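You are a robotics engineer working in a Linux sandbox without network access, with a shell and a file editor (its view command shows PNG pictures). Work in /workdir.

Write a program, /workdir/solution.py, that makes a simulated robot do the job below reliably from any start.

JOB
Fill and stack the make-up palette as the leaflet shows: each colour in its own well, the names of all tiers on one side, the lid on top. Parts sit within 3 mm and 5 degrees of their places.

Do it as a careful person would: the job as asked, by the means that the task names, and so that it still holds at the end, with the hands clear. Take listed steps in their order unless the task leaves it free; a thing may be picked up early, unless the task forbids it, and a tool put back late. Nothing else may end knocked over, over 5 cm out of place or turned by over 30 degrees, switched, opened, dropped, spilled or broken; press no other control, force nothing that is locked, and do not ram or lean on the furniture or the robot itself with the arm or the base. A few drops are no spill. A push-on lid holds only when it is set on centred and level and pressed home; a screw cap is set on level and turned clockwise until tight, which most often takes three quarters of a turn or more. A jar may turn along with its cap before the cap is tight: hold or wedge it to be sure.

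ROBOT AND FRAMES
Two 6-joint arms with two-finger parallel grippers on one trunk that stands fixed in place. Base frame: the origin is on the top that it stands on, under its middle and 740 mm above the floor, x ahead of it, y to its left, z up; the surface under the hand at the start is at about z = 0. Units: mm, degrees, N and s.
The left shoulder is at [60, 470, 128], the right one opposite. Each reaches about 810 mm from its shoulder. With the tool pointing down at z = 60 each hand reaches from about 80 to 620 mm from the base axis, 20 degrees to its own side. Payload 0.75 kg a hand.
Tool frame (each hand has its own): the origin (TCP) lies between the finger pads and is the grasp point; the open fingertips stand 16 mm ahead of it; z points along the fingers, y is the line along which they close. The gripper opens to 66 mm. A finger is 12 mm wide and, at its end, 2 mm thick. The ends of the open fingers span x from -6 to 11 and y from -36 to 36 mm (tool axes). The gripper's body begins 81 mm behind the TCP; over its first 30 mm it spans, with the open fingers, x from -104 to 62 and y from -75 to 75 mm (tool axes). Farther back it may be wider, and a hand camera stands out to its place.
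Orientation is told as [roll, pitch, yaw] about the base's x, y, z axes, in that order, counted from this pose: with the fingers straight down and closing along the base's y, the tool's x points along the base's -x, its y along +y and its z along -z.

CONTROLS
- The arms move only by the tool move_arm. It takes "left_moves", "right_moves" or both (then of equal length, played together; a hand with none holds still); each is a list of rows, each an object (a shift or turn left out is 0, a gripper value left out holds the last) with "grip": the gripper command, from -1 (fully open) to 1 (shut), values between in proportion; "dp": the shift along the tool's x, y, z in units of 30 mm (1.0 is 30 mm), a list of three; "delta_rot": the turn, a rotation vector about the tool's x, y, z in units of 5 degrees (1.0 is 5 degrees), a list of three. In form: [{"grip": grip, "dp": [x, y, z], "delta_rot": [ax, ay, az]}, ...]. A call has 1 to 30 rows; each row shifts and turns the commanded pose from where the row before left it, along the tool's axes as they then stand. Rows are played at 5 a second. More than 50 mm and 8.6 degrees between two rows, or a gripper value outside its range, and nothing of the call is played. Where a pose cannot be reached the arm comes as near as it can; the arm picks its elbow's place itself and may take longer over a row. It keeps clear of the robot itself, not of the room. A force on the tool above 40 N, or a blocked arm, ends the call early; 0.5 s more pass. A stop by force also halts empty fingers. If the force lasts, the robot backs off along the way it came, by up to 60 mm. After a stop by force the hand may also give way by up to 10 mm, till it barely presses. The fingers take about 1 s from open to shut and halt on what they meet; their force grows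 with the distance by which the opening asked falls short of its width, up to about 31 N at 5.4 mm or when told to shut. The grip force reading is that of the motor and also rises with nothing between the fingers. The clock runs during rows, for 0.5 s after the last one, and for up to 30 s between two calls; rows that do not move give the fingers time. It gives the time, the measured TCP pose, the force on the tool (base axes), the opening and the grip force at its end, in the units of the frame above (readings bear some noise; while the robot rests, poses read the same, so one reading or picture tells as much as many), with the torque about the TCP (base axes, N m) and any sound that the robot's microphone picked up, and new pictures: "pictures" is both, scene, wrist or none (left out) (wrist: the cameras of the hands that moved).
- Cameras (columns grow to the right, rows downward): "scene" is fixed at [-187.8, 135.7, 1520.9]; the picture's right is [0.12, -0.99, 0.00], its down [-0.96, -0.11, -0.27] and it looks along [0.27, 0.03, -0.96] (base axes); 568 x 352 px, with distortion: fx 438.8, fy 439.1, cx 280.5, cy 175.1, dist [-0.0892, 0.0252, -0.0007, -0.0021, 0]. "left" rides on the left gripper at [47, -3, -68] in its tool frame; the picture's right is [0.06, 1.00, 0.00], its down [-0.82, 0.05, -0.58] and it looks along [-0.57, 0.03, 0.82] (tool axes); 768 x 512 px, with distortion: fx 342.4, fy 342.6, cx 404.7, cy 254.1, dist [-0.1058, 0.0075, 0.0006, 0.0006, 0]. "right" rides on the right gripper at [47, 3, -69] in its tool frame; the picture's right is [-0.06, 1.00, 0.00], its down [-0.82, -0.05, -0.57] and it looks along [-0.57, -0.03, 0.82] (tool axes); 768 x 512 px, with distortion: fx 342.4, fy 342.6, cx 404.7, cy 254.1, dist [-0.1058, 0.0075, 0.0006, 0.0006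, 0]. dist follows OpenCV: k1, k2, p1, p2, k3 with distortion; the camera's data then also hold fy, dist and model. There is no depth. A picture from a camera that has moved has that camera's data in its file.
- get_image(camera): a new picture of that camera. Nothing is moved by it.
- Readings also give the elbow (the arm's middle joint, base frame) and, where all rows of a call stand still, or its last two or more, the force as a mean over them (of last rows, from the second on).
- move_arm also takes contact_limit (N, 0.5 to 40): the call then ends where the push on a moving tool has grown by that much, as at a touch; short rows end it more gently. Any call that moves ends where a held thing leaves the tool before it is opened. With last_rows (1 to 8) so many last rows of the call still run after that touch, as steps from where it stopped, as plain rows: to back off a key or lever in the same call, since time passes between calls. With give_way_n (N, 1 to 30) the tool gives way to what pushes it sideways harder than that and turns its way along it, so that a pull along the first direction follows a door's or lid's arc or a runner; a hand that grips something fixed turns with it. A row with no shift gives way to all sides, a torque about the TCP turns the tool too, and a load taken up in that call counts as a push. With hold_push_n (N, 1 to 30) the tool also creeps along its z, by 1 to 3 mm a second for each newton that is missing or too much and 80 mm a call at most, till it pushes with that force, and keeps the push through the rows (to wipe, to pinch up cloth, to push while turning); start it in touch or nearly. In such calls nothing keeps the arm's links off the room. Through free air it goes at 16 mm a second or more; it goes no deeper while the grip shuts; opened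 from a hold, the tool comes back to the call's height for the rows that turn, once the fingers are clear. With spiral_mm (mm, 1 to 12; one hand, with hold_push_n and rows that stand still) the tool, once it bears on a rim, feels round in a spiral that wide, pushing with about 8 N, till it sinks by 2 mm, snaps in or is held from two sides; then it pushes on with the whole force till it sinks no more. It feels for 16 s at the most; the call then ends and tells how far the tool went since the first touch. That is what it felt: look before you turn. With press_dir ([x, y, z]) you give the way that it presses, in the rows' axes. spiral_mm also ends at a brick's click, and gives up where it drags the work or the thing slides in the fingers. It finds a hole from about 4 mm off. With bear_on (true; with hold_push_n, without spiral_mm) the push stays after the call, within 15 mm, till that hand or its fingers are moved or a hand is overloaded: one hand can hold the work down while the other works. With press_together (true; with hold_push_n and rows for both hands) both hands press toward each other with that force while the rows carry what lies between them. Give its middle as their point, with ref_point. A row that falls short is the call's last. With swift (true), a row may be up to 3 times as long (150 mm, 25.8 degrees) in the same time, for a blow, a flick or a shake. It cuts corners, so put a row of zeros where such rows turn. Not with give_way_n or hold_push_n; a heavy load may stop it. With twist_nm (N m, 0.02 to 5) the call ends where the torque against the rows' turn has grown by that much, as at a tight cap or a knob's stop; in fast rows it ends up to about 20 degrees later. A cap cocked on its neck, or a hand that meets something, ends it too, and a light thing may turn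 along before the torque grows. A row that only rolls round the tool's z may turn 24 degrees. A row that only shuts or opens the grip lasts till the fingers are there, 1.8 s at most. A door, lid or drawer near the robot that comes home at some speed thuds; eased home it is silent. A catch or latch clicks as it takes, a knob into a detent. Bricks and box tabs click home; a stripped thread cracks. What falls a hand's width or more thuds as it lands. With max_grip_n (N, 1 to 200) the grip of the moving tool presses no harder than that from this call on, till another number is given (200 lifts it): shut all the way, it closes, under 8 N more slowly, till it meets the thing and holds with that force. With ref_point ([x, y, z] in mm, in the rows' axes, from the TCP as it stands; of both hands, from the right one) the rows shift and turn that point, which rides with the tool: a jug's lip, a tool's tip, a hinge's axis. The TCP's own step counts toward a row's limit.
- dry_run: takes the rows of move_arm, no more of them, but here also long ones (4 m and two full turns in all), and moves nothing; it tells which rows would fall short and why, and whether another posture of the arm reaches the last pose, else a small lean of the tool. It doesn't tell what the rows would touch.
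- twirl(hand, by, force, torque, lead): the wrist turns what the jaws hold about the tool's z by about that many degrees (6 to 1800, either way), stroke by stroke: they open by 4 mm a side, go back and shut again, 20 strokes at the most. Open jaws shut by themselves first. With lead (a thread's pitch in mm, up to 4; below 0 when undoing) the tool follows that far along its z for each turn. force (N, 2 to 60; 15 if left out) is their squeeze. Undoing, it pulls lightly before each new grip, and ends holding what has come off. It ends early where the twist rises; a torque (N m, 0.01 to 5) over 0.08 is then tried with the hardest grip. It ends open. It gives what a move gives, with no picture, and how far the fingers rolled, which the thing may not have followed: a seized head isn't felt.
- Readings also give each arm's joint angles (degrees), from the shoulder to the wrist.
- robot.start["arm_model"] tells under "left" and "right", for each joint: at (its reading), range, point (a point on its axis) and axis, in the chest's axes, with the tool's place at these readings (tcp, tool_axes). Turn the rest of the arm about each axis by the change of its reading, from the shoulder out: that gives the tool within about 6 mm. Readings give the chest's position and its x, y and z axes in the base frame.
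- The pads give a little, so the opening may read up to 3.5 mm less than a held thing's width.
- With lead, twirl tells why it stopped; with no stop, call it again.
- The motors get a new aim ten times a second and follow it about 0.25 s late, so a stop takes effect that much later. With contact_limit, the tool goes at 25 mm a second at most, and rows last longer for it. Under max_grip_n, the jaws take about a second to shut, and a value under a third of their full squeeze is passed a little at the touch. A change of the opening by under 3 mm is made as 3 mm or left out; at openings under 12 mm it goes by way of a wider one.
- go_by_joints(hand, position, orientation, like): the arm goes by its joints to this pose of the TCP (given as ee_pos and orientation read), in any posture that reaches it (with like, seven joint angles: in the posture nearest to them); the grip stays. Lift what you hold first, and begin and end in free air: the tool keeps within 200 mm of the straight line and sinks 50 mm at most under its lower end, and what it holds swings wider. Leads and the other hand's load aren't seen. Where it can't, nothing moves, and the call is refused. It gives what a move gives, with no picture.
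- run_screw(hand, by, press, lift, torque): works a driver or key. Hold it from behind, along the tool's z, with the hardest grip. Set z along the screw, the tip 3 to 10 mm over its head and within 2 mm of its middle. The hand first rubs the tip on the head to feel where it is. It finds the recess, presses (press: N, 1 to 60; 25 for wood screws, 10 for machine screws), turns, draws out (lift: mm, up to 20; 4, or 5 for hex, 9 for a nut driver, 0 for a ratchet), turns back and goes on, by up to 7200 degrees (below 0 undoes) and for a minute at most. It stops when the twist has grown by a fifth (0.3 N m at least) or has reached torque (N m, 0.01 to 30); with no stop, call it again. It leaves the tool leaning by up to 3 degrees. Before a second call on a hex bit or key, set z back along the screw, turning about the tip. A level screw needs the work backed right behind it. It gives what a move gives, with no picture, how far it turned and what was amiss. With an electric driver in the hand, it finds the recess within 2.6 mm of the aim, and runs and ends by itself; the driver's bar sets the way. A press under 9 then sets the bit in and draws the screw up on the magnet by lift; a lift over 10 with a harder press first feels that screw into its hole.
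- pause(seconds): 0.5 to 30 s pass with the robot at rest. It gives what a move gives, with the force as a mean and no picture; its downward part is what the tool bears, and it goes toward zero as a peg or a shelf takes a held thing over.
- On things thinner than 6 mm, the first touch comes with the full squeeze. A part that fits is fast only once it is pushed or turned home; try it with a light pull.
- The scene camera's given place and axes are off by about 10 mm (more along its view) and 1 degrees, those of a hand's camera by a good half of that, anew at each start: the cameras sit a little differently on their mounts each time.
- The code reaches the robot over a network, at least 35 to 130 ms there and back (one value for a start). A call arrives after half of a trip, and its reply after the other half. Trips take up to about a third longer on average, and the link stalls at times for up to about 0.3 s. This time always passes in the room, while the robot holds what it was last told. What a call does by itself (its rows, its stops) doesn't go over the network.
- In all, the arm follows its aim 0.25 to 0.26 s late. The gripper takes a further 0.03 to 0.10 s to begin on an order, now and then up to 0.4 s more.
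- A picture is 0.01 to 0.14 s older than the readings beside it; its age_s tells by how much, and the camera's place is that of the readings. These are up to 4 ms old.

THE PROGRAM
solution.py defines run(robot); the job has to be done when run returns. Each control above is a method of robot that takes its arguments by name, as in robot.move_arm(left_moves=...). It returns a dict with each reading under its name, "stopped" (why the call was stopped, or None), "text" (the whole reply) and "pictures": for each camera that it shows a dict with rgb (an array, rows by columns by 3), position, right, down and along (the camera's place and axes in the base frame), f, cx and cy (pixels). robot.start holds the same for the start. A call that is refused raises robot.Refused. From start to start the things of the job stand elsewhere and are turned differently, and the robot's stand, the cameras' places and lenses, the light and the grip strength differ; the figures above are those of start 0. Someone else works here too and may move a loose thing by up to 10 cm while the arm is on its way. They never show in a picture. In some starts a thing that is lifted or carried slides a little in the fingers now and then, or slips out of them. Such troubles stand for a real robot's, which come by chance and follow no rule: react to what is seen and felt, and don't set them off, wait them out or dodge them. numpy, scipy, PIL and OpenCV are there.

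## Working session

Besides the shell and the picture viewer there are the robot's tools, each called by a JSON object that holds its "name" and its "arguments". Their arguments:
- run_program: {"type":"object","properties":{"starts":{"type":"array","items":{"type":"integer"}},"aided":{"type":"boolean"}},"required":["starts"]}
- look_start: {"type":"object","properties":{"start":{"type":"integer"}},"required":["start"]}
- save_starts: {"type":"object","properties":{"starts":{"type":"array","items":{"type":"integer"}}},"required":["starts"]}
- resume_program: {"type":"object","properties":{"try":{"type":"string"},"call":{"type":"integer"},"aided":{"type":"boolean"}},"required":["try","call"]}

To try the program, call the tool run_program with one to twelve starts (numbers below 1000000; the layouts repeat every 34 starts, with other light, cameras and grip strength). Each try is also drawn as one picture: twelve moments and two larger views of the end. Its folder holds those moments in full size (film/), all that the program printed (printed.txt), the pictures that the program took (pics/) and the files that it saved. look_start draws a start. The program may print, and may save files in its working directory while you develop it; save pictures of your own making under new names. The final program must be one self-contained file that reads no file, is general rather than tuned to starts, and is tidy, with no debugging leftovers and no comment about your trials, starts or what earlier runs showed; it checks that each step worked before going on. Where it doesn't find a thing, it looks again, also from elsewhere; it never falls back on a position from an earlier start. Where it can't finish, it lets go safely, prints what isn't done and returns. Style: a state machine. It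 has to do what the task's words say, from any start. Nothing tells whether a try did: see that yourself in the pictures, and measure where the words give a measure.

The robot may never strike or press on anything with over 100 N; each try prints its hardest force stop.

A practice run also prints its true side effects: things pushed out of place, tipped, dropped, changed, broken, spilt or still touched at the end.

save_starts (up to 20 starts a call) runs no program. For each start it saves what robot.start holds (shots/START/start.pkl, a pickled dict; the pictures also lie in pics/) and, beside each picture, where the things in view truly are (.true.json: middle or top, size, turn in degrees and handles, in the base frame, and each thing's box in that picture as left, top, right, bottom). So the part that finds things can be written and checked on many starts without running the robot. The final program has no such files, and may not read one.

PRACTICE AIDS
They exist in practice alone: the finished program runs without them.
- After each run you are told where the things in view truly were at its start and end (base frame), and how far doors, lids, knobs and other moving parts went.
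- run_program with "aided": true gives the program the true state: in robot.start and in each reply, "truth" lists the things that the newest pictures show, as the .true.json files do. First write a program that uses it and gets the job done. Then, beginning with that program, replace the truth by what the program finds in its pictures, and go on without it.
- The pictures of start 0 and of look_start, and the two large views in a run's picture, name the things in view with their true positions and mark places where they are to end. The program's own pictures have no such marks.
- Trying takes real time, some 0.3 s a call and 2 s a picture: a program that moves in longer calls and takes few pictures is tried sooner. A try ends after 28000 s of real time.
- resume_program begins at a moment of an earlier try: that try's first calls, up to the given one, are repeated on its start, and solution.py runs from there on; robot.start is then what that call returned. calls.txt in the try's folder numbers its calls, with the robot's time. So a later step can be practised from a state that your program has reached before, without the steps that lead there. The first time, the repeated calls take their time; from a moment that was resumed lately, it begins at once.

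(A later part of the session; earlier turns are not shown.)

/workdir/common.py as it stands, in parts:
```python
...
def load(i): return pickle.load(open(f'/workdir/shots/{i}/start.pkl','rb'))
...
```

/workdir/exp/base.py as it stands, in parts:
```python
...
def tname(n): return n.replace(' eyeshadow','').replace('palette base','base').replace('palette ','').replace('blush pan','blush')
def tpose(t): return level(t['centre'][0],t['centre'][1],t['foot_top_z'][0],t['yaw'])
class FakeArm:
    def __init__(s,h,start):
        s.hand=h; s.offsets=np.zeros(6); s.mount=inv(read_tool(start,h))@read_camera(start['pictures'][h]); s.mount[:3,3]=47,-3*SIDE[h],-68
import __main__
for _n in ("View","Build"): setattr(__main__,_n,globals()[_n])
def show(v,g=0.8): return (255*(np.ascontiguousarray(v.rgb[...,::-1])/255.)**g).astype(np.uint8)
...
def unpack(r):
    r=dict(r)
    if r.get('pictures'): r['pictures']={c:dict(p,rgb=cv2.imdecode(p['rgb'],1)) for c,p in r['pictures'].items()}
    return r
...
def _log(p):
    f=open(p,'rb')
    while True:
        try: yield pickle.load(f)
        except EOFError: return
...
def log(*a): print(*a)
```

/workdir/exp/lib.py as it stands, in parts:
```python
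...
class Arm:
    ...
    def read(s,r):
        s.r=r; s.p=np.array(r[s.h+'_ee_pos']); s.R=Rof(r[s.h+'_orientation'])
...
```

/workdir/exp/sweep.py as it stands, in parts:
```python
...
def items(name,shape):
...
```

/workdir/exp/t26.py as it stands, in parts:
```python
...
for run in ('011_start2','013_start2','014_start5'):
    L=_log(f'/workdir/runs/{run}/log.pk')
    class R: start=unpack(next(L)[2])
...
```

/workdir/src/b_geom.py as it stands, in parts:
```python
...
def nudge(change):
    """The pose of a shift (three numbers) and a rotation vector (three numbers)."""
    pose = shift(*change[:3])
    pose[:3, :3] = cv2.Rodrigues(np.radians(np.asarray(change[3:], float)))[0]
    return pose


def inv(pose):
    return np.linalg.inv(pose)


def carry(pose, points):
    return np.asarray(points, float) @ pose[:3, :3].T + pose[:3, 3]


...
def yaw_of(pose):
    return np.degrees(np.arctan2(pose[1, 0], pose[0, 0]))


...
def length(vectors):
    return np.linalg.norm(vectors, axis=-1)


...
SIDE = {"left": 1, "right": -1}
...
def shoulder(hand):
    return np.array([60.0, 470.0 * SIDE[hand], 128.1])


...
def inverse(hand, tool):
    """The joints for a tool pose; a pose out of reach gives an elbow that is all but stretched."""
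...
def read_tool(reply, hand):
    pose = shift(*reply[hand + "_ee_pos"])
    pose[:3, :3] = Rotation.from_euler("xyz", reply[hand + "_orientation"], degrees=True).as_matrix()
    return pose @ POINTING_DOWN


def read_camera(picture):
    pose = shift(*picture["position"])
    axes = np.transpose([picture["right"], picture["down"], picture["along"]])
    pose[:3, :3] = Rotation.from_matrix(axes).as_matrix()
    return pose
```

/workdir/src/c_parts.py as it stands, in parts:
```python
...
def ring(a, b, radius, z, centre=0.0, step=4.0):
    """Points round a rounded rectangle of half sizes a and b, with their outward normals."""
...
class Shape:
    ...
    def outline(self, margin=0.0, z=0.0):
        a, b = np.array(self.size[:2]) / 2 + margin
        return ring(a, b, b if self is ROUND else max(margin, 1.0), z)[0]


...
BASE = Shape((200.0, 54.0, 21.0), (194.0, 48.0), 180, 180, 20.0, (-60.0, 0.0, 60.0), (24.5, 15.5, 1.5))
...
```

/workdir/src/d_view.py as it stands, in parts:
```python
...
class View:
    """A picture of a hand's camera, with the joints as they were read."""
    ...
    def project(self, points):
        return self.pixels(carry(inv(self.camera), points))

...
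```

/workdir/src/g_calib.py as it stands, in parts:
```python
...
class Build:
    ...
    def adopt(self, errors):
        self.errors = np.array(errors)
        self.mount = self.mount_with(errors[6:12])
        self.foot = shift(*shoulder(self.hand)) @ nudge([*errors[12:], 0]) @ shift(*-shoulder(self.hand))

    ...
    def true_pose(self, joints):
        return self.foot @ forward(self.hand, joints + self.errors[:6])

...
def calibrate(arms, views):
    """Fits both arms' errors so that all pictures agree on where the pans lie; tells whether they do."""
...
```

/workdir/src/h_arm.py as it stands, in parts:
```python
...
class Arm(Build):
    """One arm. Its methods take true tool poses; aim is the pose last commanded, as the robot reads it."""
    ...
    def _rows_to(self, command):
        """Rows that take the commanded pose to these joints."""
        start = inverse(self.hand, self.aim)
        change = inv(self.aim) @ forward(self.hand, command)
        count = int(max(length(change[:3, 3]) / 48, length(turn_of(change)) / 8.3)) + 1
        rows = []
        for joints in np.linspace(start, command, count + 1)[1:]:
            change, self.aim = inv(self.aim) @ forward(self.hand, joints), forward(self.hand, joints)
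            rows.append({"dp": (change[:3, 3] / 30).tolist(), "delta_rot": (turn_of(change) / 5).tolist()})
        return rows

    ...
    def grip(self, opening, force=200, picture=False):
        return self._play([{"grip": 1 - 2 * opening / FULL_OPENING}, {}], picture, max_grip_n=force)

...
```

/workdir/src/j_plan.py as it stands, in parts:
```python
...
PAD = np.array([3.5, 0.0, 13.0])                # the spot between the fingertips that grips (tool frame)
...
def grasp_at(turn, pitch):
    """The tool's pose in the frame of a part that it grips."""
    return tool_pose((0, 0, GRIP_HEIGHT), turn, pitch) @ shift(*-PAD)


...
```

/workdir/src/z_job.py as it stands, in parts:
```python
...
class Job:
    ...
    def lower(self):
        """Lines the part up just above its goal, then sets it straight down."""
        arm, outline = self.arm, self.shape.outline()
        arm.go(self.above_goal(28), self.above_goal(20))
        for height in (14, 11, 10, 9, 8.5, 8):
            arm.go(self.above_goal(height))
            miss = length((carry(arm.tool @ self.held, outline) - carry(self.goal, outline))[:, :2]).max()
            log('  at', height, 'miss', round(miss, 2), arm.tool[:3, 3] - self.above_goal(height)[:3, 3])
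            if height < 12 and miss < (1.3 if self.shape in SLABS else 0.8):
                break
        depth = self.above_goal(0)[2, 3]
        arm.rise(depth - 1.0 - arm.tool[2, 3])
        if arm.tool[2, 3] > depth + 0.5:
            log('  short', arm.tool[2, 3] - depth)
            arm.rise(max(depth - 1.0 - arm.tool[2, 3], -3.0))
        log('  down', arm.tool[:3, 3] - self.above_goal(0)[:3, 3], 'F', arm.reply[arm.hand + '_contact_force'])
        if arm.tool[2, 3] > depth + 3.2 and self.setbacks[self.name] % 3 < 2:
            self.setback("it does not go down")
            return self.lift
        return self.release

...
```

```bash
cd /workdir && cat > exp/t40.py <<'EOF'
exec(open('/workdir/exp/base.py').read())
import re
def replay(run):
    L=list(_log(f'/workdir/runs/{run}/log.pk'))
    class R: start=unpack(L[0][2])
    arms={h:Arm(R,h) for h in SIDE}
    f=f'/workdir/v/err_{run}.pkl'
    if os.path.exists(f):
        for h,e in pickle.load(open(f,'rb')).items(): arms[h].adopt(e)
    else:
        views=[View(arms[h],unpack(r)) for n,k,r in L[1:39] for h in (r.get('pictures') or ()) if h in SIDE]
        calibrate(list(arms.values()),views)
        pickle.dump({h:a.errors for h,a in arms.items()},open(f,'wb'))
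    return L,arms
if __name__=='__main__':
  for s in (13,8):
    L,arms=replay(f'016_start{s}')
    for i,(n,k,r) in enumerate(L):
        if 'max_grip_n' in k and k['max_grip_n']<100:
            h='left' if 'left_moves' in k else 'right'
            a=arms[h]
            z=[a.true_pose(inverse(h,read_tool(L[j][2],h)))[:3,3] for j in (i-1,i,i+1)]
            T={tname(t['name']):t for t in r.get('truth',[])}
            tool=a.true_pose(inverse(h,read_tool(r,h)))
            pad=carry(tool,PAD)
            near=min(T.values(),key=lambda t:length(np.array(t['centre'][:2])-pad[:2])+abs(t['centre'][2]-pad[2]))
            print(s,i,h,'dz',z[1]-z[0],'pad',pad,tname(near['name']),near['centre'],near['foot_top_z'],near['tilt'],r[h+'_width'],r[h+'_contact_force'])
EOF
timeout 500 python3 exp/t40.py
```

```text
  calibration [(array([0.3 , 0.65]), np.float64(0.99), array([-0.11, -0.33, -0.35,  0.14,  1.39,  0.48,  0.15,  3.79, -0.56,  0.08, -0.01,  0.03, -0.33,  0.  , -1.12,  0.17,  0.28])), (array([0.34, 0.92]), np.float64(0.99), array([-0.36, -0.33,  0.21,  0.7 ,  1.08, -0.75,  0.52,  3.47, -6.53, -0.18,  0.33,  0.38,  0.48, -0.06,  0.2 ,  0.14,  0.29]))]
13 46 left dz [-0.6   0.38 -1.81] pad [436.33 246.88   4.63] pink blush [440.0, 247.0, 5.0] [0.0, 11.0] 0 29.4 [-0.7, 0.7, 4.6]
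13 53 left dz [-0.4   1.7  -0.07] pad [120.33 283.85  24.61] pink blush [124.0, 283.0, 26.0] [20.0, 33.0] 3 29.4 [0.3, 0.0, -2.4]
13 54 left dz [ 0.  -0.1  0.1] pad [120.33 283.76  24.71] pink blush [124.0, 283.0, 27.0] [20.0, 33.0] 3 29.4 [0.8, -0.3, -3.4]
13 72 left dz [-0.99  0.8  -1.89] pad [438.45 246.33   6.69] pink blush [442.0, 246.0, 5.0] [0.0, 11.0] 0 29.4 [-1.7, 0.5, 3.7]
13 90 left dz [-1.49  0.59 -2.87] pad [353.52 101.57   5.66] beige blush [358.0, 102.0, 5.0] [0.0, 11.0] 0 29.4 [-2.3, 4.5, 2.9]
13 106 left dz [3.61 1.7  0.08] pad [149.42 227.96  23.74] beige blush [149.0, 227.0, 21.0] [16.0, 27.0] 0 36.3 [1.2, 5.1, 17.7]
13 114 left dz [-0.1  0.2 -0.3] pad [147.6  227.07  24.55] beige blush [151.0, 227.0, 21.0] [16.0, 27.0] 0 47.2 [0.0, -0.6, 6.2]
13 134 left dz [-0.3   0.89 -1.3 ] pad [145.13 227.71  27.27] beige blush [151.0, 228.0, 21.0] [16.0, 27.0] 0 47.2 [0.7, -0.6, 6.5]
13 149 left dz [-0.49  1.09 -1.41] pad [531.23 434.52  10.5 ] orange blush [534.0, 435.0, 5.0] [0.0, 11.0] 0 29.4 [2.4, -0.5, 6.3]
13 166 left dz [-0.5 -0.5 -0.5] pad [266.05 370.85   8.58] pink tier [269.0, 370.0, 11.0] [0.0, 21.0] 0 53.5 [0.3, -0.4, 6.5]
13 169 left dz [ 1.19  0.8  -0.11] pad [126.13 274.26  61.59] pink tier [129.0, 278.0, 61.0] [42.0, 81.0] 5 54.1 [0.1, -5.5, -0.6]
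13 170 left dz [ 0.1  0.2 -0.1] pad [126.23 274.46  61.49] pink tier [129.0, 278.0, 61.0] [42.0, 80.0] 5 54.1 [1.1, -6.4, -1.3]
13 185 left dz [ 0.   -0.   -0.91] pad [266.74 369.07   6.94] pink tier [270.0, 368.0, 11.0] [0.0, 21.0] 0 53.5 [-0.6, 0.4, 10.2]
13 188 left dz [ 3.87  1.09 -0.01] pad [120.15 272.82  62.39] pink blush [126.0, 283.0, 21.0] [16.0, 27.0] 0 12.5 [1.9, -3.0, -1.1]
  calibration [(array([0.39, 0.75]), np.float64(0.99), array([-1.3 , -0.42, -0.51,  3.67, -0.52, -1.78,  6.65,  4.17, -8.74,  0.27,  0.44, -0.21, -1.54, -1.91, -1.23,  0.29,  0.45])), (array([0.35, 0.73]), np.float64(0.99), array([-0.17,  0.06, -0.24, -0.25,  1.16,  0.51,  5.03,  0.95, -1.15,  0.35, -0.17,  0.68,  1.41,  1.96, -0.84, -0.03, -0.08]))]
8 45 left dz [ 0.1  -0.13 -3.68] pad [466.05  52.22   3.57] pink blush [466.0, 53.0, 5.0] [0.0, 11.0] 0 29.4 [2.2, -0.9, 4.8]
8 52 left dz [-0.19  0.07 -4.18] pad [467.55  52.49   3.34] pink blush [466.0, 52.0, 5.0] [0.0, 11.0] 0 29.4 [2.6, -1.5, 4.8]
8 59 left dz [-1.34  1.23 -3.75] pad [466.78  54.81   5.24] pink blush [467.0, 53.0, 5.0] [0.0, 11.0] 0 47.4 [0.2, 0.1, 1.7]
8 74 left dz [-0.78  0.46 -2.89] pad [476.92 300.71   5.36] beige blush [474.0, 301.0, 5.0] [0.0, 11.0] 0 29.4 [0.9, -0.7, 5.2]
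8 109 left dz [-0.73  0.76 -2.91] pad [280.67  33.13  24.19] beige blush [280.0, 32.0, 23.0] [16.0, 30.0] 8 29.9 [-1.1, 3.7, 3.2]
8 142 left dz [-0.52  0.1  -2.44] pad [370.75 150.6    5.65] orange blush [371.0, 150.0, 5.0] [0.0, 11.0] 0 29.4 [1.0, -1.9, 7.2]
8 159 left dz [ 0.14  0.68 -1.45] pad [127.42 290.44   7.36] pink tier [125.0, 289.0, 11.0] [0.0, 21.0] 0 53.6 [1.5, -1.2, 12.5]
8 175 left dz [ 0.15  1.37 -2.82] pad [116.86  25.08   5.52] cream pan [116.0, 24.0, 6.0] [0.0, 11.0] 0 26.0 [-0.1, -1.0, 5.4]
8 191 right dz [ 0.29 -0.97 -1.29] pad [ 553.94 -232.26    6.14] yellow pan [554.0, -232.0, 6.0] [0.0, 11.0] 0 26.0 [-2.6, -1.2, 4.1]
8 198 right dz [ 0.01 -1.2  -1.79] pad [ 552.77 -231.47    7.29] yellow pan [554.0, -232.0, 6.0] [0.0, 11.0] 0 25.8 [-5.2, -1.3, 5.2]
8 201 right dz [-0.    0.2   0.09] pad [276.3   -3.48  69.18] yellow pan [275.0, -6.0, 68.0] [62.0, 74.0] 1 25.8 [-4.3, -7.7, -0.6]
8 215 right dz [ 0.1  0.  -0.8] pad [ 553.46 -232.01    6.97] yellow pan [555.0, -233.0, 6.0] [0.0, 11.0] 0 25.8 [1.4, 1.5, 7.0]
8 231 left dz [ 0.36 -0.13 -1.63] pad [425.65 351.06   5.82] orange pan [424.0, 349.0, 6.0] [0.0, 11.0] 0 25.8 [-0.2, -0.4, 4.5]
8 247 left dz [-0.15  0.62 -1.16] pad [ 84.12 119.56   6.55] red pan [82.0, 118.0, 6.0] [0.0, 11.0] 0 25.8 [0.7, 1.8, 4.9]
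8 265 right dz [ 0.41 -0.21 -0.72] pad [ 424.86 -302.01    8.85] brown pan [425.0, -302.0, 6.0] [0.0, 11.0] 0 25.8 [-0.8, 0.4, 4.8]
8 272 right dz [-0.7   0.1  -1.29] pad [ 424.89 -303.29    7.27] brown pan [426.0, -302.0, 6.0] [0.0, 11.0] 0 26.0 [1.5, -0.9, 3.1]
8 290 left dz [-0.11  0.   -0.82] pad [281.47 298.61   7.31] teal tier [279.0, 299.0, 11.0] [0.0, 21.0] 0 53.6 [-1.5, -0.3, 9.6]
8 307 right dz [-0.7  -0.18 -1.71] pad [ 360.22 -436.58    7.9 ] silver pan [362.0, -438.0, 6.0] [0.0, 11.0] 0 25.8 [-0.2, 0.7, 3.1]
8 325 left dz [-1.15 -1.15 -3.6 ] pad [371.23  12.71   3.36] green pan [372.0, 12.0, 6.0] [0.0, 11.0] 0 25.8 [1.5, -0.7, 5.0]
8 361 right dz [-0.99 -0.1  -1.  ] pad [ 252.72 -375.43    6.47] blue pan [254.0, -377.0, 6.0] [0.0, 11.0] 0 25.8 [1.0, 0.8, 3.8]
8 386 left dz [ 0.18  1.14 -2.49] pad [198.3   75.81   5.43] purple pan [196.0, 75.0, 6.0] [0.0, 11.0] 0 26.2 [0.9, -0.2, 9.4]
8 405 left dz [ 0.78  1.82 -5.39] pad [197.77 -63.15   2.7 ] black pan [196.0, -65.0, 6.0] [0.0, 11.0] 0 25.8 [-0.2, 3.3, 1.7]
8 441 right dz [-0.13  0.21 -0.92] pad [ 135.14 -268.07    6.44] white tier [136.0, -269.0, 11.0] [0.0, 21.0] 0 53.6 [-0.8, -0.2, 8.1]
8 455 right dz [-0.32 -0.69 -1.09] pad [ 191.57 -137.07    7.06] cream pan [273.0, -40.0, 38.0] [32.0, 43.0] 0 10.0 [-1.0, 0.6, 5.7]
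8 474 right dz [-1.08  0.21 -3.71] pad [438.99 -48.36   4.58] base [280.0, 32.0, 11.0] [0.0, 21.0] 0 10.2 [-3.9, -3.5, 1.8]
8 477 right dz [-0.1  0.2  0.1] pad [283.59  77.96  99.33] purple pan [282.0, 69.0, 54.0] [48.0, 59.0] 0 10.2 [-4.5, -11.3, -1.7]
```

```bash
cd /workdir && cat > exp/t41.py <<'EOF'
exec(open('/workdir/exp/t40.py').read().split("if __name__")[0])
for s in (13,8):
    L=list(_log(f'/workdir/runs/016_start{s}/log.pk'))
    for i in range(2,len(L)-1):
        n,k,r=L[i]; n2,k2,r2=L[i+1]
        if 'refused' in r or 'refused' in r2: continue
        for h in SIDE:
            if h+'_moves' in k and any('dp' in x for x in k[h+'_moves']) and not any('dp' in x for x in k2.get(h+'_moves',[])):
                rows=k[h+'_moves']; rest=sum('dp' not in x for x in rows); last=[x for x in rows if 'dp' in x][-1]
                print(s,i,h,'rest',rest,'last',np.array(last['dp'])*30,'then',np.array(r2[h+'_ee_pos'])-r[h+'_ee_pos'],'dt',round(r['time_s']-L[i-1][2]['time_s'],2),len(rows),round(r2['time_s']-r['time_s'],2),k2.get(h+'_moves',[{}])[0],k2.get('max_grip_n'))
EOF
timeout 500 python3 exp/t41.py | cut -c1-170 | head -70
```

```text
13 2 left rest 0 last [ 9.77 28.97 13.88] then [-0.6  1.  -0.4] dt 1.4 4 0.7 {} None
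13 4 right rest 0 last [ 24.69 -17.51 -17.38] then [-1.1 -0.2  0.2] dt 1.2 3 2.5 {} None
13 21 left rest 0 last [ 1.9  -6.89 -3.62] then [0.2 0.  1.2] dt 2.8 11 2.5 {} None
13 39 right rest 0 last [-8.11 -0.68  1.83] then [ 0.8 -0.1  0. ] dt 30.7 1 5.6 {} None
13 45 left rest 0 last [-0.88  0.69 10.51] then [-0.6  0.4 -1.8] dt 0.8 1 2.0 {'grip': 1.0} 12.0
13 52 left rest 0 last [-0.04 -0.31 11.63] then [-0.4  1.7 -0.1] dt 1.3 1 1.0 {'grip': 1.0} 12.0
13 65 left rest 0 last [ 0.04 -0.1   2.98] then [0.  0.  0.1] dt 0.7 1 1.6 {'grip': -0.2727272727272727} 200
13 71 left rest 0 last [ 0.77 -2.06  9.6 ] then [-1.   0.8 -1.9] dt 0.7 1 2.0 {'grip': 1.0} 12.0
13 82 left rest 0 last [0.77 0.12 0.68] then [-0.4 -0.4  0.3] dt 0.7 1 2.4 {'grip': -0.2727272727272727} 200
13 89 left rest 0 last [ 2.35 -0.63 10.61] then [-1.5  0.6 -2.9] dt 0.8 1 1.9 {'grip': 1.0} 12.0
13 97 left rest 0 last [1.23 0.11 0.21] then [ 0.1 -0.1  0.2] dt 0.7 1 2.0 {'grip': -0.2727272727272727} 200
13 105 left rest 0 last [-0.32  1.98  9.57] then [3.6 1.7 0.1] dt 0.7 1 5.8 {'grip': 1.0} 12.0
13 113 left rest 0 last [-0.17 -0.39  9.79] then [-0.1  0.2 -0.3] dt 0.7 1 2.0 {'grip': 1.0} 12.0
13 125 left rest 0 last [-0.12  1.1   0.69] then [0.5 0.2 0. ] dt 0.7 1 1.6 {'grip': -0.8181818181818181} 200
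13 133 left rest 0 last [ 1.44 -1.08  8.97] then [-0.3  0.9 -1.3] dt 0.7 1 2.0 {'grip': 1.0} 12.0
13 141 left rest 0 last [-0.07  0.75  0.66] then [-0.3  0.3 -0.6] dt 0.7 1 1.2 {'grip': -0.8181818181818181} 200
13 148 left rest 0 last [-1.45  0.9   8.78] then [-0.5  1.1 -1.4] dt 0.8 1 1.9 {'grip': 1.0} 12.0
13 156 left rest 0 last [ 0.96  0.1  -0.65] then [ 0.1  0.1 -0.2] dt 0.8 1 1.5 {'grip': -0.2727272727272727} 200
13 165 left rest 0 last [-0.26  0.17  9.51] then [-0.5 -0.5 -0.5] dt 0.8 1 1.3 {'grip': 1.0} 20.0
13 168 left rest 2 last [-10.52 -39.28   1.7 ] then [ 1.2  0.8 -0.1] dt 2.1 9 1.0 {'grip': 1.0} 20.0
13 178 left rest 0 last [-0.41 -0.15  1.72] then [-0.1 -0.2  0.1] dt 0.8 1 2.4 {'grip': -1.0} 200
13 184 left rest 0 last [1.04 0.47 8.82] then [ 0.   0.  -0.9] dt 0.7 1 1.4 {'grip': 1.0} 20.0
13 187 left rest 2 last [-11.05 -38.57   0.21] then [3.9 1.1 0. ] dt 2.0 9 1.0 {'grip': 1.0} 20.0
13 211 left rest 0 last [ 0.23 -9.16 -3.46] then [ 0.3 -0.3  0.5] dt 5.6 9 2.7 {} None
13 228 right rest 0 last [-1.16  9.45 -2.86] then [0.6 0.3 0.5] dt 5.0 9 3.2 {} None
8 2 left rest 0 last [-0.85 35.4  -9.81] then [-0.5  0.9  0.7] dt 2.4 9 0.8 {} None
8 4 right rest 0 last [ -5.8  -37.31  -3.97] then [ 0.1 -1.4  0.8] dt 3.0 12 2.6 {} None
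8 21 left rest 0 last [ 1.63 -7.38 -3.56] then [ 0.5 -0.4  0.7] dt 2.8 11 2.6 {} None
8 39 right rest 0 last [-6.47 -0.85  1.36] then [ 1.4 -0.4  1. ] dt 30.8 1 6.3 {} None
8 44 left rest 0 last [ 1.58 -6.41 39.3 ] then [ 0.1 -0.1 -3.7] dt 0.8 1 2.1 {'grip': 1.0} 12.0
8 51 left rest 0 last [ 2.77 -6.62 42.2 ] then [-0.2  0.1 -4.2] dt 0.8 1 2.6 {'grip': 1.0} 12.0
8 58 left rest 0 last [ 3.78 -1.37  9.78] then [-1.4  1.2 -3.7] dt 0.7 1 2.4 {'grip': 1.0} 12.0
8 66 left rest 0 last [1.31 1.58 2.81] then [-1.1 -4.7  0.8] dt 0.8 1 1.2 {'grip': -0.8181818181818181} 200
8 73 left rest 0 last [-2.9  -0.91 10.19] then [-0.8  0.5 -2.9] dt 0.8 1 2.2 {'grip': 1.0} 12.0
8 100 left rest 0 last [-0.16 -0.11  2.98] then [ 4.9  0.4 -3. ] dt 0.7 1 1.6 {'grip': -0.2727272727272727} 200
8 108 left rest 0 last [ 0.28 -0.08 11.21] then [-0.7  0.8 -2.9] dt 0.8 1 2.1 {'grip': 1.0} 12.0
8 133 left rest 0 last [-0.21 -0.53  2.93] then [-2.6 -1.4  0.6] dt 0.7 1 1.2 {'grip': -0.2727272727272727} 200
8 141 left rest 0 last [0.56 0.86 9.44] then [-0.5  0.1 -2.4] dt 0.7 1 2.2 {'grip': 1.0} 12.0
8 150 left rest 0 last [-0.69  0.24  2.97] then [-4.2 -0.8  0.1] dt 1.3 1 1.2 {'grip': -0.2727272727272727} 200
8 158 left rest 0 last [-2.68 -0.71  9.85] then [ 0.2  0.6 -1.4] dt 0.8 1 1.6 {'grip': 1.0} 20.0
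8 167 left rest 0 last [-0.08 -0.13  1.88] then [-0.4  0.5 -3. ] dt 0.8 1 1.1 {'grip': -1.0} 200
8 174 left rest 0 last [-1.23  0.77 10.82] then [ 0.2  1.4 -2.8] dt 0.8 1 2.4 {'grip': 1.0} 12.0
8 182 left rest 0 last [-0.1  -0.19  2.99] then [5.5 0.  0.1] dt 0.8 1 1.2 {'grip': -0.18181818181818188} 200
8 186 left rest 0 last [-10.83  35.9  -13.56] then [0.5 2.1 0.7] dt 4.1 15 4.0 {} None
8 190 right rest 0 last [ 5.3  -1.51  9.28] then [ 0.3 -1.  -1.3] dt 0.8 1 2.6 {'grip': 1.0} 12.0
8 197 right rest 0 last [ 2.42  3.46 12.49] then [ 0.  -1.2 -1.8] dt 0.8 1 2.2 {'grip': 1.0} 12.0
8 200 right rest 2 last [-21.55  12.63   0.13] then [0.  0.2 0.1] dt 3.9 17 1.1 {'grip': 1.0} 12.0
8 208 right rest 0 last [-1.41  1.61 18.46] then [0.1 0.1 0. ] dt 0.8 1 1.5 {'grip': -0.18181818181818188} 200
8 214 right rest 0 last [-1.32 -0.89  9.35] then [ 0.1  0.  -0.8] dt 1.0 1 2.1 {'grip': 1.0} 12.0
8 222 right rest 0 last [0.06 0.01 2.5 ] then [ 1.9 -0.4  0.5] dt 0.8 1 2.4 {'grip': -0.18181818181818188} 200
8 226 right rest 0 last [ -3.82 -27.93  -8.93] then [ 1.  -0.3  1.4] dt 4.2 16 4.2 {} None
8 230 left rest 0 last [-0.13 -2.15 10.5 ] then [ 0.4 -0.1 -1.6] dt 0.7 1 2.2 {'grip': 1.0} 12.0
8 238 left rest 0 last [-0.13 -0.22  2.98] then [-4.9 -3.3  0.1] dt 1.3 1 1.2 {'grip': -0.18181818181818188} 200
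8 246 left rest 0 last [-0.07  0.67 10.12] then [-0.1  0.7 -1.2] dt 0.8 1 2.1 {'grip': 1.0} 12.0
8 256 left rest 0 last [-0.07 -0.11  1.73] then [3.3 0.3 0. ] dt 0.8 1 1.1 {'grip': -0.18181818181818188} 200
8 260 left rest 0 last [-11.13  33.79 -15.9 ] then [0.3 1.8 0.7] dt 3.3 13 3.0 {} None
8 264 right rest 0 last [ 2.35 -0.87  7.99] then [ 0.4 -0.2 -0.7] dt 0.8 1 2.1 {'grip': 1.0} 12.0
8 271 right rest 0 last [ 4.69 -0.19  9.86] then [-0.7  0.1 -1.3] dt 1.0 1 2.4 {'grip': 1.0} 12.0
8 279 right rest 0 last [1.03 0.1  2.8 ] then [0.4 0.  0.2] dt 0.8 1 2.0 {'grip': -0.18181818181818188} 200
8 283 right rest 0 last [ -0.12 -29.71  -8.78] then [ 0.4 -1.7  1. ] dt 3.9 16 5.8 {} None
8 289 left rest 0 last [2.06 1.51 9.57] then [-0.1  0.  -0.8] dt 0.8 1 1.7 {'grip': 1.0} 20.0
8 298 left rest 0 last [-0.1  -0.14  2.67] then [-0.3  0.4 -4.7] dt 0.7 1 1.2 {'grip': -1.0} 200
8 302 left rest 0 last [-10.86  33.71 -14.2 ] then [0.9 2.2 0.7] dt 3.6 14 4.4 {} None
8 306 right rest 0 last [ 1.25  0.91 10.07] then [-0.7 -0.2 -1.7] dt 0.8 1 2.1 {'grip': 1.0} 12.0
8 315 right rest 0 last [ 0.14 -0.    2.99] then [-0.2 -0.9  0. ] dt 0.8 1 2.4 {'grip': -0.18181818181818188} 200
8 319 right rest 0 last [ -3.94 -30.13  -9.03] then [ 1.  -1.8  1.5] dt 3.6 14 6.6 {} None
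8 320 left rest 1 last [ 0.01 -2.38 31.74] then [-0.1  0.1 -0.4] dt 6.6 30 0.7 {} None
8 324 left rest 0 last [-1.31  1.92 10.68] then [-1.1 -1.1 -3.6] dt 0.7 1 2.2 {'grip': 1.0} 12.0
8 352 left rest 0 last [ 0.12 -0.23  1.7 ] then [ 3.9 -0.2 -0.1] dt 0.8 1 1.2 {'grip': -0.18181818181818188} 200
8 356 left rest 0 last [-11.44  36.1  -13.51] then [0.7 1.5 1.5] dt 3.6 14 4.3 {} None
```

```bash
cd /workdir && cat > exp/t42.py <<'EOF'
exec(open('/workdir/exp/t40.py').read().split("if __name__")[0])
for s,a,b in ((13,47,54),(13,166,170),(8,39,47)):
    L=list(_log(f'/workdir/runs/016_start{s}/log.pk'))
    for i in range(a,b):
        n,k,r=L[i]; h='left'
        rows=k.get(h+'_moves',[])
        print(s,i,n,len(rows),[ (np.array(x['dp'])*30).round(1).tolist() for x in rows if 'dp' in x][-3:],r[h+'_ee_pos'],r[h+'_orientation'],r[h+'_joint angles'],r[h+'_contact_force'],r['stopped'])
        if 'short' in r['text'] or 'reach' in r['text']: print(r['text'][:400])
EOF
timeout 500 python3 exp/t42.py; head -30 runs/016_start8/out.txt | cut -c1-150
```

```text
13 47 move_arm 2 [[-3.9, -2.6, -22.4], [-2.3, -1.7, -28.7]] [443.6, 244.9, 50.0] [-0.9, -0.7, 0.9] [30.2, 22.9, 0.0, 93.2, 0.5, 62.9, 30.9] [-1.0, 0.0, -3.6] None
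13 48 move_arm 14 [[19.6, -14.1, -0.1], [15.2, -15.2, 0.0], [12.4, -15.7, 0.0]] [125.6, 277.0, 63.1] [-0.4, -0.9, -64.8] [71.0, -20.4, 0.0, 144.2, 0.3, 55.2, 6.0] [2.4, -4.6, -1.4] None
13 49 move_arm 2 [[-5.1, -1.9, 4.3], [4.2, 0.1, 12.1]] [124.0, 275.0, 51.0] [2.5, 0.5, -65.2] [74.1, -16.9, 0.0, 144.2, -3.0, 53.7, 10.7] [0.5, 0.1, 2.6] None
13 50 move_arm 1 [[1.0, -0.3, 5.7]] [123.7, 275.7, 45.2] [2.7, 1.0, -64.6] [74.3, -15.8, 0.0, 144.7, -3.1, 52.6, 11.5] [0.7, -1.3, 3.3] None
13 51 move_arm 1 [[0.2, -0.1, 2.8]] [122.8, 275.9, 42.1] [2.8, 0.4, -65.0] [74.7, -15.8, 0.0, 145.4, -3.5, 51.3, 11.9] [0.1, 0.1, 3.5] None
13 52 move_arm 1 [[-0.0, -0.3, 11.6]] [122.8, 276.2, 36.9] [2.8, 0.3, -65.5] [74.7, -15.0, 0.0, 146.0, -3.5, 49.8, 11.4] [0.0, -0.1, 5.5] stopped in row 1 (left hand): the force on the tool passed its limit at 49 N (the readings are from after the stop); the commanded pose is now the measured one
13 53 move_arm 2 [] [122.4, 277.9, 36.8] [2.9, 0.8, -65.3] [74.7, -15.0, 0.0, 146.0, -3.5, 50.4, 11.6] [0.3, 0.0, -2.4] None
13 166 move_arm 2 [] [268.3, 366.3, 21.4] [0.9, -0.3, -92.1] [26.6, -7.9, 0.0, 143.0, -0.2, 44.0, -65.4] [0.3, -0.4, 6.5] None
13 167 move_arm 2 [[-2.3, 5.6, -14.1], [-0.6, 2.0, -26.8]] [268.8, 366.6, 53.2] [1.0, -0.4, -92.2] [26.4, -13.1, 0.0, 140.2, -0.2, 51.9, -65.7] [-0.2, -0.9, -5.0] None
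13 168 move_arm 9 [[-11.7, -36.5, -1.2], [-3.8, -38.5, -1.3], [-10.5, -39.3, 1.7]] [125.8, 267.7, 74.1] [3.1, -2.1, -80.9] [74.6, -21.1, 0.0, 142.4, -3.4, 56.3, -4.4] [0.4, -7.1, -1.5] stopped in row 8 (left hand): the arm was blocked; the commanded pose is now the measured one
13 169 move_arm 2 [] [127.0, 268.5, 74.0] [3.2, -2.1, -80.8] [74.3, -21.1, 0.0, 142.5, -3.5, 56.3, -4.6] [0.1, -5.5, -0.6] None
8 39 move_arm 0 [] [318.5, 514.5, 259.8] [0.2, 0.3, 9.7] [-9.6, -17.8, 0.0, 102.5, -0.2, 95.6, 0.0] [-0.4, -0.6, 0.5] None
8 40 move_arm 29 [[-0.2, 14.5, 9.2], [2.5, 14.4, 8.5], [5.0, 14.1, 7.8]] [368.3, 26.0, 76.6] [2.2, -18.1, 173.5] [50.1, 54.1, 0.0, 33.8, 14.4, 103.4, -134.1] [-9.8, 12.2, -2.4] None
8 41 move_arm 13 [[8.9, -3.7, 0.1], [17.6, 18.0, 19.7], [16.6, 18.6, -1.6]] [464.0, 55.1, 71.1] [-1.0, -3.4, -131.9] [44.6, 56.6, 0.0, 28.2, 3.4, 96.1, -87.1] [-10.6, 10.1, -2.3] None
8 42 move_arm 1 [[-0.0, 2.4, 6.8]] [465.2, 54.1, 50.3] [-0.9, -3.5, -131.9] [44.5, 56.6, 0.0, 32.3, 3.5, 91.9, -87.3] [9.0, -9.2, 1.0] None
8 43 move_arm 1 [[0.4, 0.9, 10.7]] [465.0, 55.1, 31.7] [-0.7, -3.5, -131.5] [44.5, 56.0, 0.0, 37.0, 3.5, 87.6, -87.2] [11.7, -11.4, -1.0] None
8 44 move_arm 1 [[1.6, -6.4, 39.3]] [463.2, 54.5, 20.3] [-1.1, -3.5, -131.5] [44.6, 56.5, 0.0, 38.2, 3.5, 86.2, -87.2] [2.9, -2.1, 2.6] None
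8 45 move_arm 2 [] [463.3, 54.4, 16.6] [-1.1, -3.4, -131.5] [44.7, 56.7, 0.0, 38.5, 3.5, 85.7, -87.2] [2.2, -0.9, 4.8] None
8 46 move_arm 2 [] [461.3, 55.7, 16.8] [-1.8, -3.4, -131.3] [44.7, 56.6, 0.0, 38.5, 3.5, 86.4, -87.0] [-2.4, 3.0, 9.3] None
SURVEY base [call 0]
  calibration [(array([0.39, 0.75]), np.float64(0.99), array([-1.3 , -0.42, -0.51,  3.67, -0.52, -1.78,  6.65,  4.17, -8.74,  0.27,  0.44, -0.21, -1.5
  found base [284.12  30.66  -0.88] 84.6
  found pink tier [127.12 289.47  -1.07] 25.3
  found cream pan [116.75  24.39   0.  ] 169.6
  found teal tier [282.85 299.31  -0.09] 87.3
  found white tier [ 135.6  -268.28   -0.71] 128.5
  found first applicator [ 194.15 -137.     -0.51] -1.0
  found second applicator [438.81 -49.31  -0.33] 9.8
  found lid [ 317.78 -222.86    0.23] 114.5
  missing set() front 525.0
CHOOSE base [call 38]
READ_NAME base [call 38]
  sight base [283.2   30.47  -1.18] 84.9 moved [-0.27  0.9  -0.3 ] tilt 0.0 q 0.59
  lettering {0: np.float32(0.13433191)}
CHOOSE base [call 40]
  plan left turn 180 -180 pitch 0 cost 1.4 spot False
APPROACH pink blush [call 40]
  sight pink blush [466.79  52.93  -0.71] 48.7 moved [ 0.24 -0.09 -0.71] tilt 0.0 q 0.89
GRASP pink blush [call 41]
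  at grasp [-0.86 -0.59 -0.55]
  gripped 29.4 [ 1.17 -0.04  4.9 ] [ 0.33 -0.17 -0.09] q 0.0
pink blush: the fingers did not get it
CHOOSE pink blush [call 47]
  plan left turn 180 -180 pitch 0 cost 6.5 spot False
APPROACH pink blush [call 47]
  sight pink blush [466.87  52.81  -0.65] 48.5 moved [-0.04 -0.14  0.06] tilt 0.0 q 0.81
GRASP pink blush [call 48]
  at grasp [ 0.85 -0.36 -0.32]
  gripped 29.4 [-0.28 -0.13  4.77] [-0.15 -0.01 -0.01] q 0.0
```

View /workdir/runs/016_start13/film.png

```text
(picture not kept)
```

```bash
cd /workdir && cat > exp/t43.py <<'EOF'
exec(open('/workdir/exp/t40.py').read().split("if __name__")[0])
L,arms=replay('016_start13')
out=[]
for i,(n,k,r) in enumerate(L):
    for h in (r.get('pictures') or ()):
        if h in SIDE and i>0:
            cam=read_camera(r['pictures'][h])
            for f in SIDE:
                p=carry(inv(cam),shoulder(f)*[1,1,0.2])
                if p[2]>0 and abs(p[0]/p[2])<0.7 and -0.6<p[1]/p[2]<0.1:
                    v=View(arms[h],unpack(r)); im=show(v,0.55).copy()
                    for R,z,c in ((100,0,(0,0,255)),(100,40,(0,255,0)),(75,80,(255,0,0))):
                        P=v.project(shoulder(f)*[1,1,0]+ring(R,R,R,z)[0])
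                        for q in P[::3]: cv2.circle(im,tuple(np.int32(q)),1,c,-1)
                    print(i,h,f,p.round(),cam[:3,3].round()); out.append(im)
print(len(out))
cv2.imwrite('v/foot.png',np.vstack([np.hstack(out[j:j+2]) for j in (0,2)]) if len(out)>=4 else np.hstack(out))
EOF
timeout 500 python3 exp/t43.py
```

```text
0Traceback (most recent call last):
  File "/workdir/exp/t43.py", line 17, in <module>
    cv2.imwrite('v/foot.png',np.vstack([np.hstack(out[j:j+2]) for j in (0,2)]) if len(out)>=4 else np.hstack(out))
                                                                                                   ~~~~~~~~~^^^^^
    return _nx.concatenate(arrs, 1, dtype=dtype, casting=casting)
           ~~~~~~~~~~~~~~~^^^^^^^^^^^^^^^^^^^^^^^^^^^^^^^^^^^^^^^
ValueError: need at least one array to concatenate
```

```bash
cd /workdir && cat > exp/t43.py <<'EOF'
exec(open('/workdir/exp/t40.py').read().split("if __name__")[0])
out=[]
for run in ('016_start13','016_start8'):
  L,arms=replay(run)
  for i,(n,k,r) in enumerate(L):
    for h in (r.get('pictures') or ()):
        if h in SIDE and i>0:
            cam=read_camera(r['pictures'][h])
            for f in SIDE:
                p=carry(inv(cam),shoulder(f)*[1,1,0.2])
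                if p[2]>0 and abs(p[0]/p[2])<1.1 and -0.8<p[1]/p[2]<0.3:
                    v=View(arms[h],unpack(r)); im=show(v,0.55).copy()
                    for R,z,c in ((100,0,(0,0,255)),(100,40,(0,255,0)),(75,80,(255,0,0))):
                        P=v.project(shoulder(f)*[1,1,0]+ring(R,R,R,z)[0])
                        for q in P[::3]: cv2.circle(im,tuple(np.int32(q)),1,c,-1)
                    print(run,i,h,f,p.round(),cam[:3,3].round()); out.append((np.hypot(*(p[:2]/p[2])),im))
print(len(out)); out=[im for _,im in sorted(out,key=lambda e:e[0])]
cv2.imwrite('v/foot.png',np.vstack([np.hstack(out[j:j+2]) for j in (0,2)]) if len(out)>=4 else np.hstack(out))
EOF
timeout 500 python3 exp/t43.py | tail -20
```

```text
016_start13 17 left left [-222.   47.  285.] [303. 442. 296.]
016_start13 24 right right [-225.   36.  321.] [ 110. -214.  320.]
016_start13 29 right left [178. 130. 540.] [313. -10. 239.]
016_start13 34 right right [220.  52. 294.] [ 309. -442.  299.]
016_start13 190 left left [200. -44. 196.] [ -5. 269. 215.]
016_start13 191 left left [-216.   38.  246.] [245. 273. 214.]
016_start13 197 left left [201.  66. 331.] [131. 226. 326.]
016_start13 202 left right [-318.   99.  518.] [325.  39. 250.]
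016_start13 207 left left [-240.   13.  281.] [298. 466. 309.]
016_start13 214 right right [-205.   69.  336.] [ 125. -219.  330.]
016_start13 219 right left [321. 110. 508.] [327. -34. 246.]
016_start13 224 right right [231.  20. 293.] [ 298. -464.  314.]
016_start13 229 left left [199. -47. 190.] [ -1. 272. 213.]
016_start8 7 left left [222.  37. 321.] [108. 214. 318.]
016_start8 12 left right [-175.  130.  539.] [313.   9. 236.]
016_start8 17 left left [-218.   51.  297.] [309. 443. 301.]
016_start8 24 right right [-223.   35.  320.] [ 109. -215.  320.]
016_start8 29 right left [175. 129. 542.] [311. -12. 238.]
016_start8 34 right right [219.  52. 291.] [ 306. -445.  298.]
21
```

View /workdir/v/foot.png

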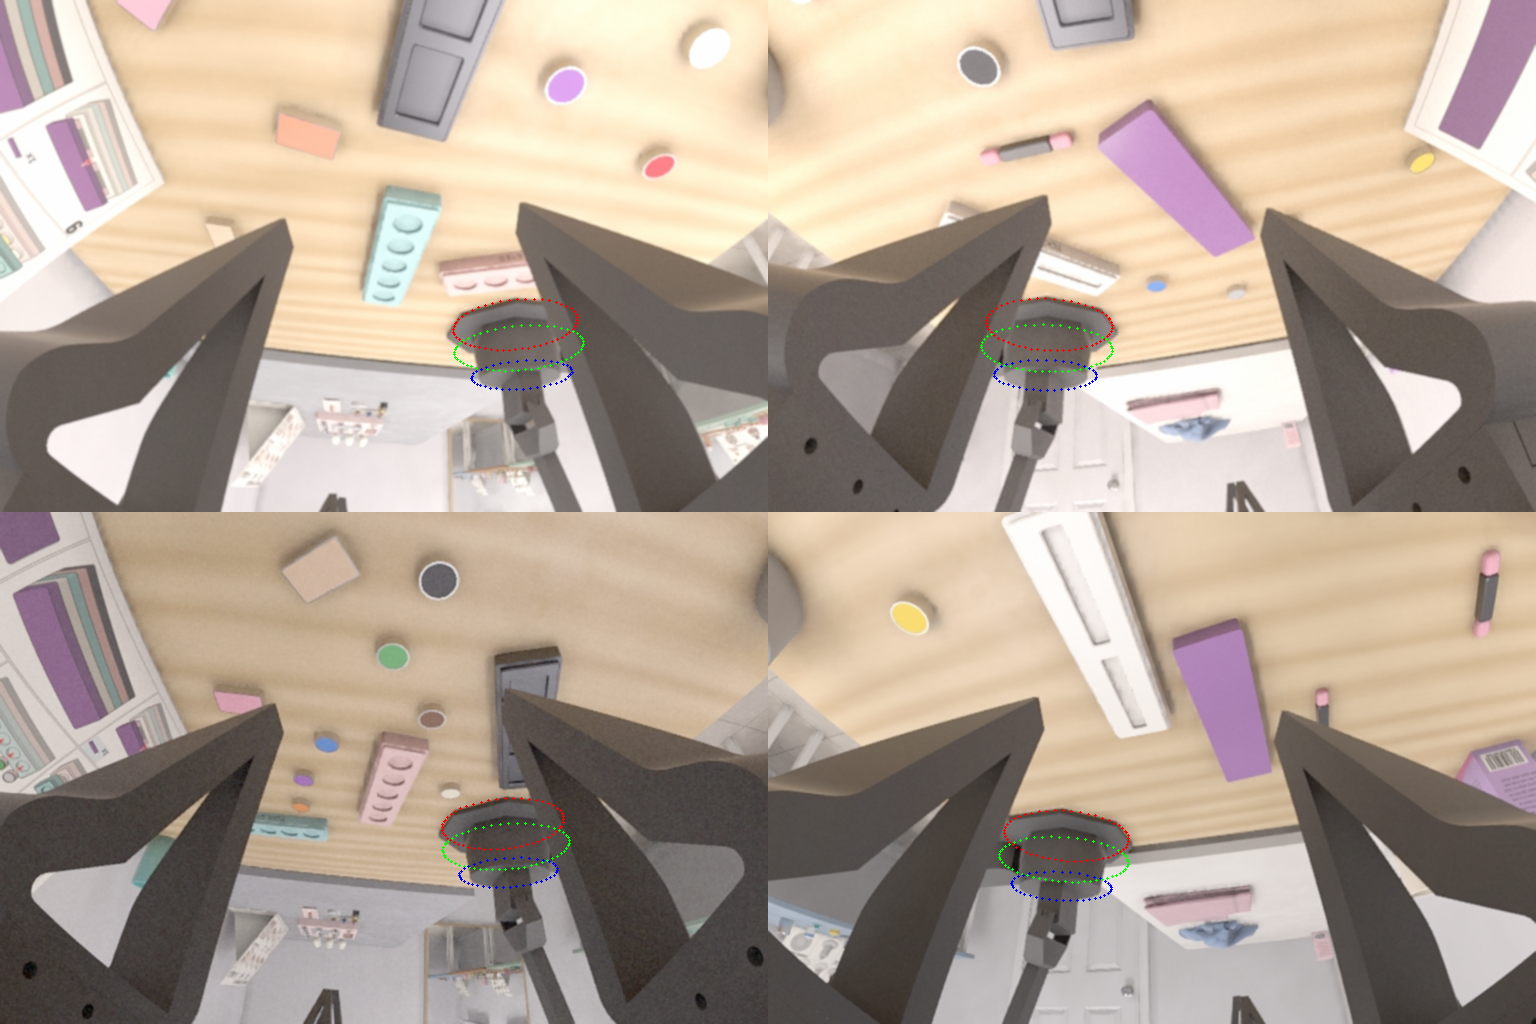

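```bash
cd /workdir && cat > exp/t44.py <<'EOF'
exec(open('/workdir/exp/t40.py').read().split("if __name__")[0])
L,arms=replay('016_start13'); a=arms['left']
for i in (168,187):
    P=read_tool(L[i-1][2],'left')
    for row in L[i][1]['left_moves']:
        if 'dp' in row:
            P=P@nudge(np.r_[np.array(row['dp'])*30,np.array(row['delta_rot'])*5]); T=a.true_pose(inverse('left',P))@inv(grasp_at(0,0))
            o=carry(T,BASE.outline()); print(i,P[:3,3],T[:3,3],round(yaw_of(T)),'foot',length(o[:,:2]-[60,470]).min().round(),'pole',length(o[:,:2]).min().round(),inverse('left',P))
    print(L[i][2]['text'][:300]); print([t for t in L[i][2]['truth'] if 'pink palette' in t['name']])
print(json.load(open('/workdir/start0/pics/000_scene.json')).keys())
EOF
timeout 500 python3 exp/t44.py
```

```text
168 [268.33 366.99  67.54] [265.88 371.69  46.44] -93 foot 184.0 pole 363.0 [-26.36 -15.27 138.9    0.06  55.3   65.8 ]
168 [229.5  349.94  63.99] [226.51 355.12  42.98] -87 foot 136.0 pole 330.0 [-35.18 -19.05 143.01  -0.16  56.02  51.  ]
168 [197.7  329.27  64.8 ] [194.63 334.72  43.83] -82 foot 105.0 pole 298.0 [-45.27 -21.47 144.78  -0.42  56.66  36.21]
168 [168.91 304.12  66.29] [165.94 309.72  45.36] -78 foot 92.0 pole 264.0 [-56.13 -21.53 144.49  -0.69  56.76  21.75]
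168 [135.78 284.77  67.85] [132.96 290.45  47.01] -75 foot 92.0 pole 233.0 [-66.97 -21.6  144.19  -0.93  56.83   7.69]
168 [ 99.84 270.61  69.66] [ 97.15 276.29  48.95] -71 foot 95.0 pole 205.0 [-77.77 -21.42 143.64  -1.13  56.86  -6.98]
168 [ 66.43 247.37  68.84] [ 63.74 252.92  48.3 ] -66 foot 118.0 pole 174.0 [-87.4  -17.44 140.54  -1.28  55.75 -21.6 ]
time_s: 310.1
left_ee_pos: [125.8, 267.7, 74.1]
left_orientation: [3.1, -2.1, -80.9]
left_contact_force: [0.4, -7.1, -1.5]
left_wrist_torque: [-0.16, 0.05, 0.06]
left_width: 55.1
left_grasp_force: 13.7
left_joint angles: [74.6, -21.1, 0.0, 142.4, -3.4, 56.3, -4.4]
left_elbow: [46.0, 519.9, 428.9]
ri
[{'name': 'pink palette tier', 'centre': [128.0, 278.0, 61.0], 'size': [200.0, 54.0, 21.0], 'yaw': -86.0, 'tilt': 5, 'foot_top_z': [42.0, 81.0]}]
187 [270.07 363.63  65.95] [267.41 368.4   44.87] -91 foot 181.0 pole 363.0 [-26.93 -14.29 138.35   0.11  55.13  62.92]
187 [230.8  347.68  61.55] [227.61 352.86  40.55] -85 foot 134.0 pole 330.0 [-35.4  -18.06 142.73  -0.27  55.53  48.9 ]
187 [197.67 329.92  61.63] [194.42 335.33  40.66] -80 foot 102.0 pole 300.0 [-45.   -20.97 145.11  -0.59  56.02  34.93]
187 [168.56 306.63  62.22] [165.41 312.23  41.3 ] -77 foot 89.0 pole 267.0 [-55.69 -21.24 145.19  -0.84  56.03  20.93]
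187 [136.15 288.51  63.07] [133.21 294.22  42.24] -74 foot 89.0 pole 237.0 [-66.41 -21.44 145.16  -0.98  55.98   7.36]
187 [101.21 276.1   63.9 ] [ 98.49 281.85  43.19] -71 foot 90.0 pole 211.0 [-77.17 -21.45 144.98  -1.    55.91  -6.77]
187 [ 68.81 252.45  64.39] [ 66.23 258.02  43.82] -66 foot 112.0 pole 179.0 [-86.98 -17.75 141.82  -0.93  54.92 -21.05]
time_s: 330.9
left_ee_pos: [116.9, 266.2, 74.9]
left_orientation: [3.3, -3.4, -80.3]
left_contact_force: [0.8, -4.8, 0.2]
left_wrist_torque: [0.11, 0.07, 0.04]
left_width: 51.5
left_grasp_force: 0.1
left_joint angles: [77.4, -22.2, 0.0, 143.2, -3.8, 55.6, -0.8]
left_elbow: [47.0, 526.9, 427.9]
right
[{'name': 'pink palette tier', 'centre': [108.0, 263.0, 24.0], 'size': [200.0, 54.0, 21.0], 'yaw': -80.0, 'tilt': 29, 'foot_top_z': [1.0, 46.0]}]
dict_keys(['position', 'right', 'down', 'along', 'f', 'cx', 'cy', 'fy', 'dist', 'model', 'age_s'])
```

```bash
cd /workdir && cat >> exp/base.py <<'EOF'
def replay(run):
    L=list(_log(f'/workdir/runs/{run}/log.pk'))
    class R: start=unpack(L[0][2])
    arms={h:Arm(R,h) for h in SIDE}
    f=f'/workdir/v/err_{run}.pkl'
    if os.path.exists(f):
        for h,e in pickle.load(open(f,'rb')).items(): arms[h].adopt(e)
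    else:
        views=[]
        for n,k,r in L[1:]:
            views+=[View(arms[h],unpack(r)) for h in (r.get('pictures') or ()) if h in SIDE]
            if len(views)==32: break
        calibrate(list(arms.values()),views)
        pickle.dump({h:a.errors for h,a in arms.items()},open(f,'wb'))
    return L,arms
def viewat(L,arms,i):
    r=L[i][2]; h=[h for h in r['pictures'] if h in SIDE][0]; return View(arms[h],unpack(r))
def truthat(L,i): return {tname(t['name']):t for t in L[i][2].get('truth',[])}
def crop(v,centre,half=70,scale=3,g=0.8,marks=()):
    c=v.project(np.array(centre,float)); M=np.float32([[scale,0,half*scale-c[0]*scale],[0,scale,half*scale-c[1]*scale]])
    im=cv2.warpAffine(show(v,g),M,(2*half*scale,)*2,flags=cv2.INTER_CUBIC)
    for P,col in marks:
        for q in v.project(P): cv2.circle(im,tuple(np.int32(np.round(M@np.r_[q,1]))),1,col,-1)
    return im
def grid(ims,n):
    ims=list(ims)+[ims[0]*0]*(-len(ims)%n); return np.vstack([np.hstack(ims[j:j+n]) for j in range(0,len(ims),n)])
EOF
cat > exp/t45.py <<'EOF'
exec(open('/workdir/exp/base.py').read())
L,arms=replay('016_start13'); ims=[]
for i,name in ((85,'pink blush'),(100,'beige blush'),(128,'beige blush'),(159,'orange blush'),(90,'beige blush'),(91+1,'beige blush')):
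    if not L[i][2].get('pictures'): i-=1
    v=viewat(L,arms,i); t=truthat(L,i)[name]; print(i,t)
    ims.append(crop(v,tpose(t)[:3,3]+[-3,0,10],half=85))
cv2.imwrite('v/a.png',grid(ims,3))
EOF
timeout 500 python3 exp/t45.py
```

```text
85 {'name': 'pink blush pan', 'centre': [125.0, 281.0, 21.0], 'size': [48.0, 30.0, 11.0], 'yaw': -66.0, 'tilt': 0, 'foot_top_z': [16.0, 27.0]}
100 {'name': 'beige blush pan', 'centre': [149.0, 226.0, 21.0], 'size': [48.0, 30.0, 11.0], 'yaw': 114.0, 'tilt': 0, 'foot_top_z': [16.0, 27.0]}
128 {'name': 'beige blush pan', 'centre': [151.0, 228.0, 21.0], 'size': [48.0, 30.0, 11.0], 'yaw': -66.0, 'tilt': 0, 'foot_top_z': [16.0, 27.0]}
159 {'name': 'orange blush pan', 'centre': [176.0, 174.0, 21.0], 'size': [48.0, 30.0, 11.0], 'yaw': -66.0, 'tilt': 0, 'foot_top_z': [16.0, 27.0]}
90 {'name': 'beige blush pan', 'centre': [358.0, 102.0, 5.0], 'size': [48.0, 30.0, 11.0], 'yaw': -142.0, 'tilt': 0, 'foot_top_z': [0.0, 11.0]}
92 {'name': 'beige blush pan', 'centre': [151.0, 228.0, 51.0], 'size': [48.0, 30.0, 11.0], 'yaw': 114.0, 'tilt': 1, 'foot_top_z': [46.0, 57.0]}
```

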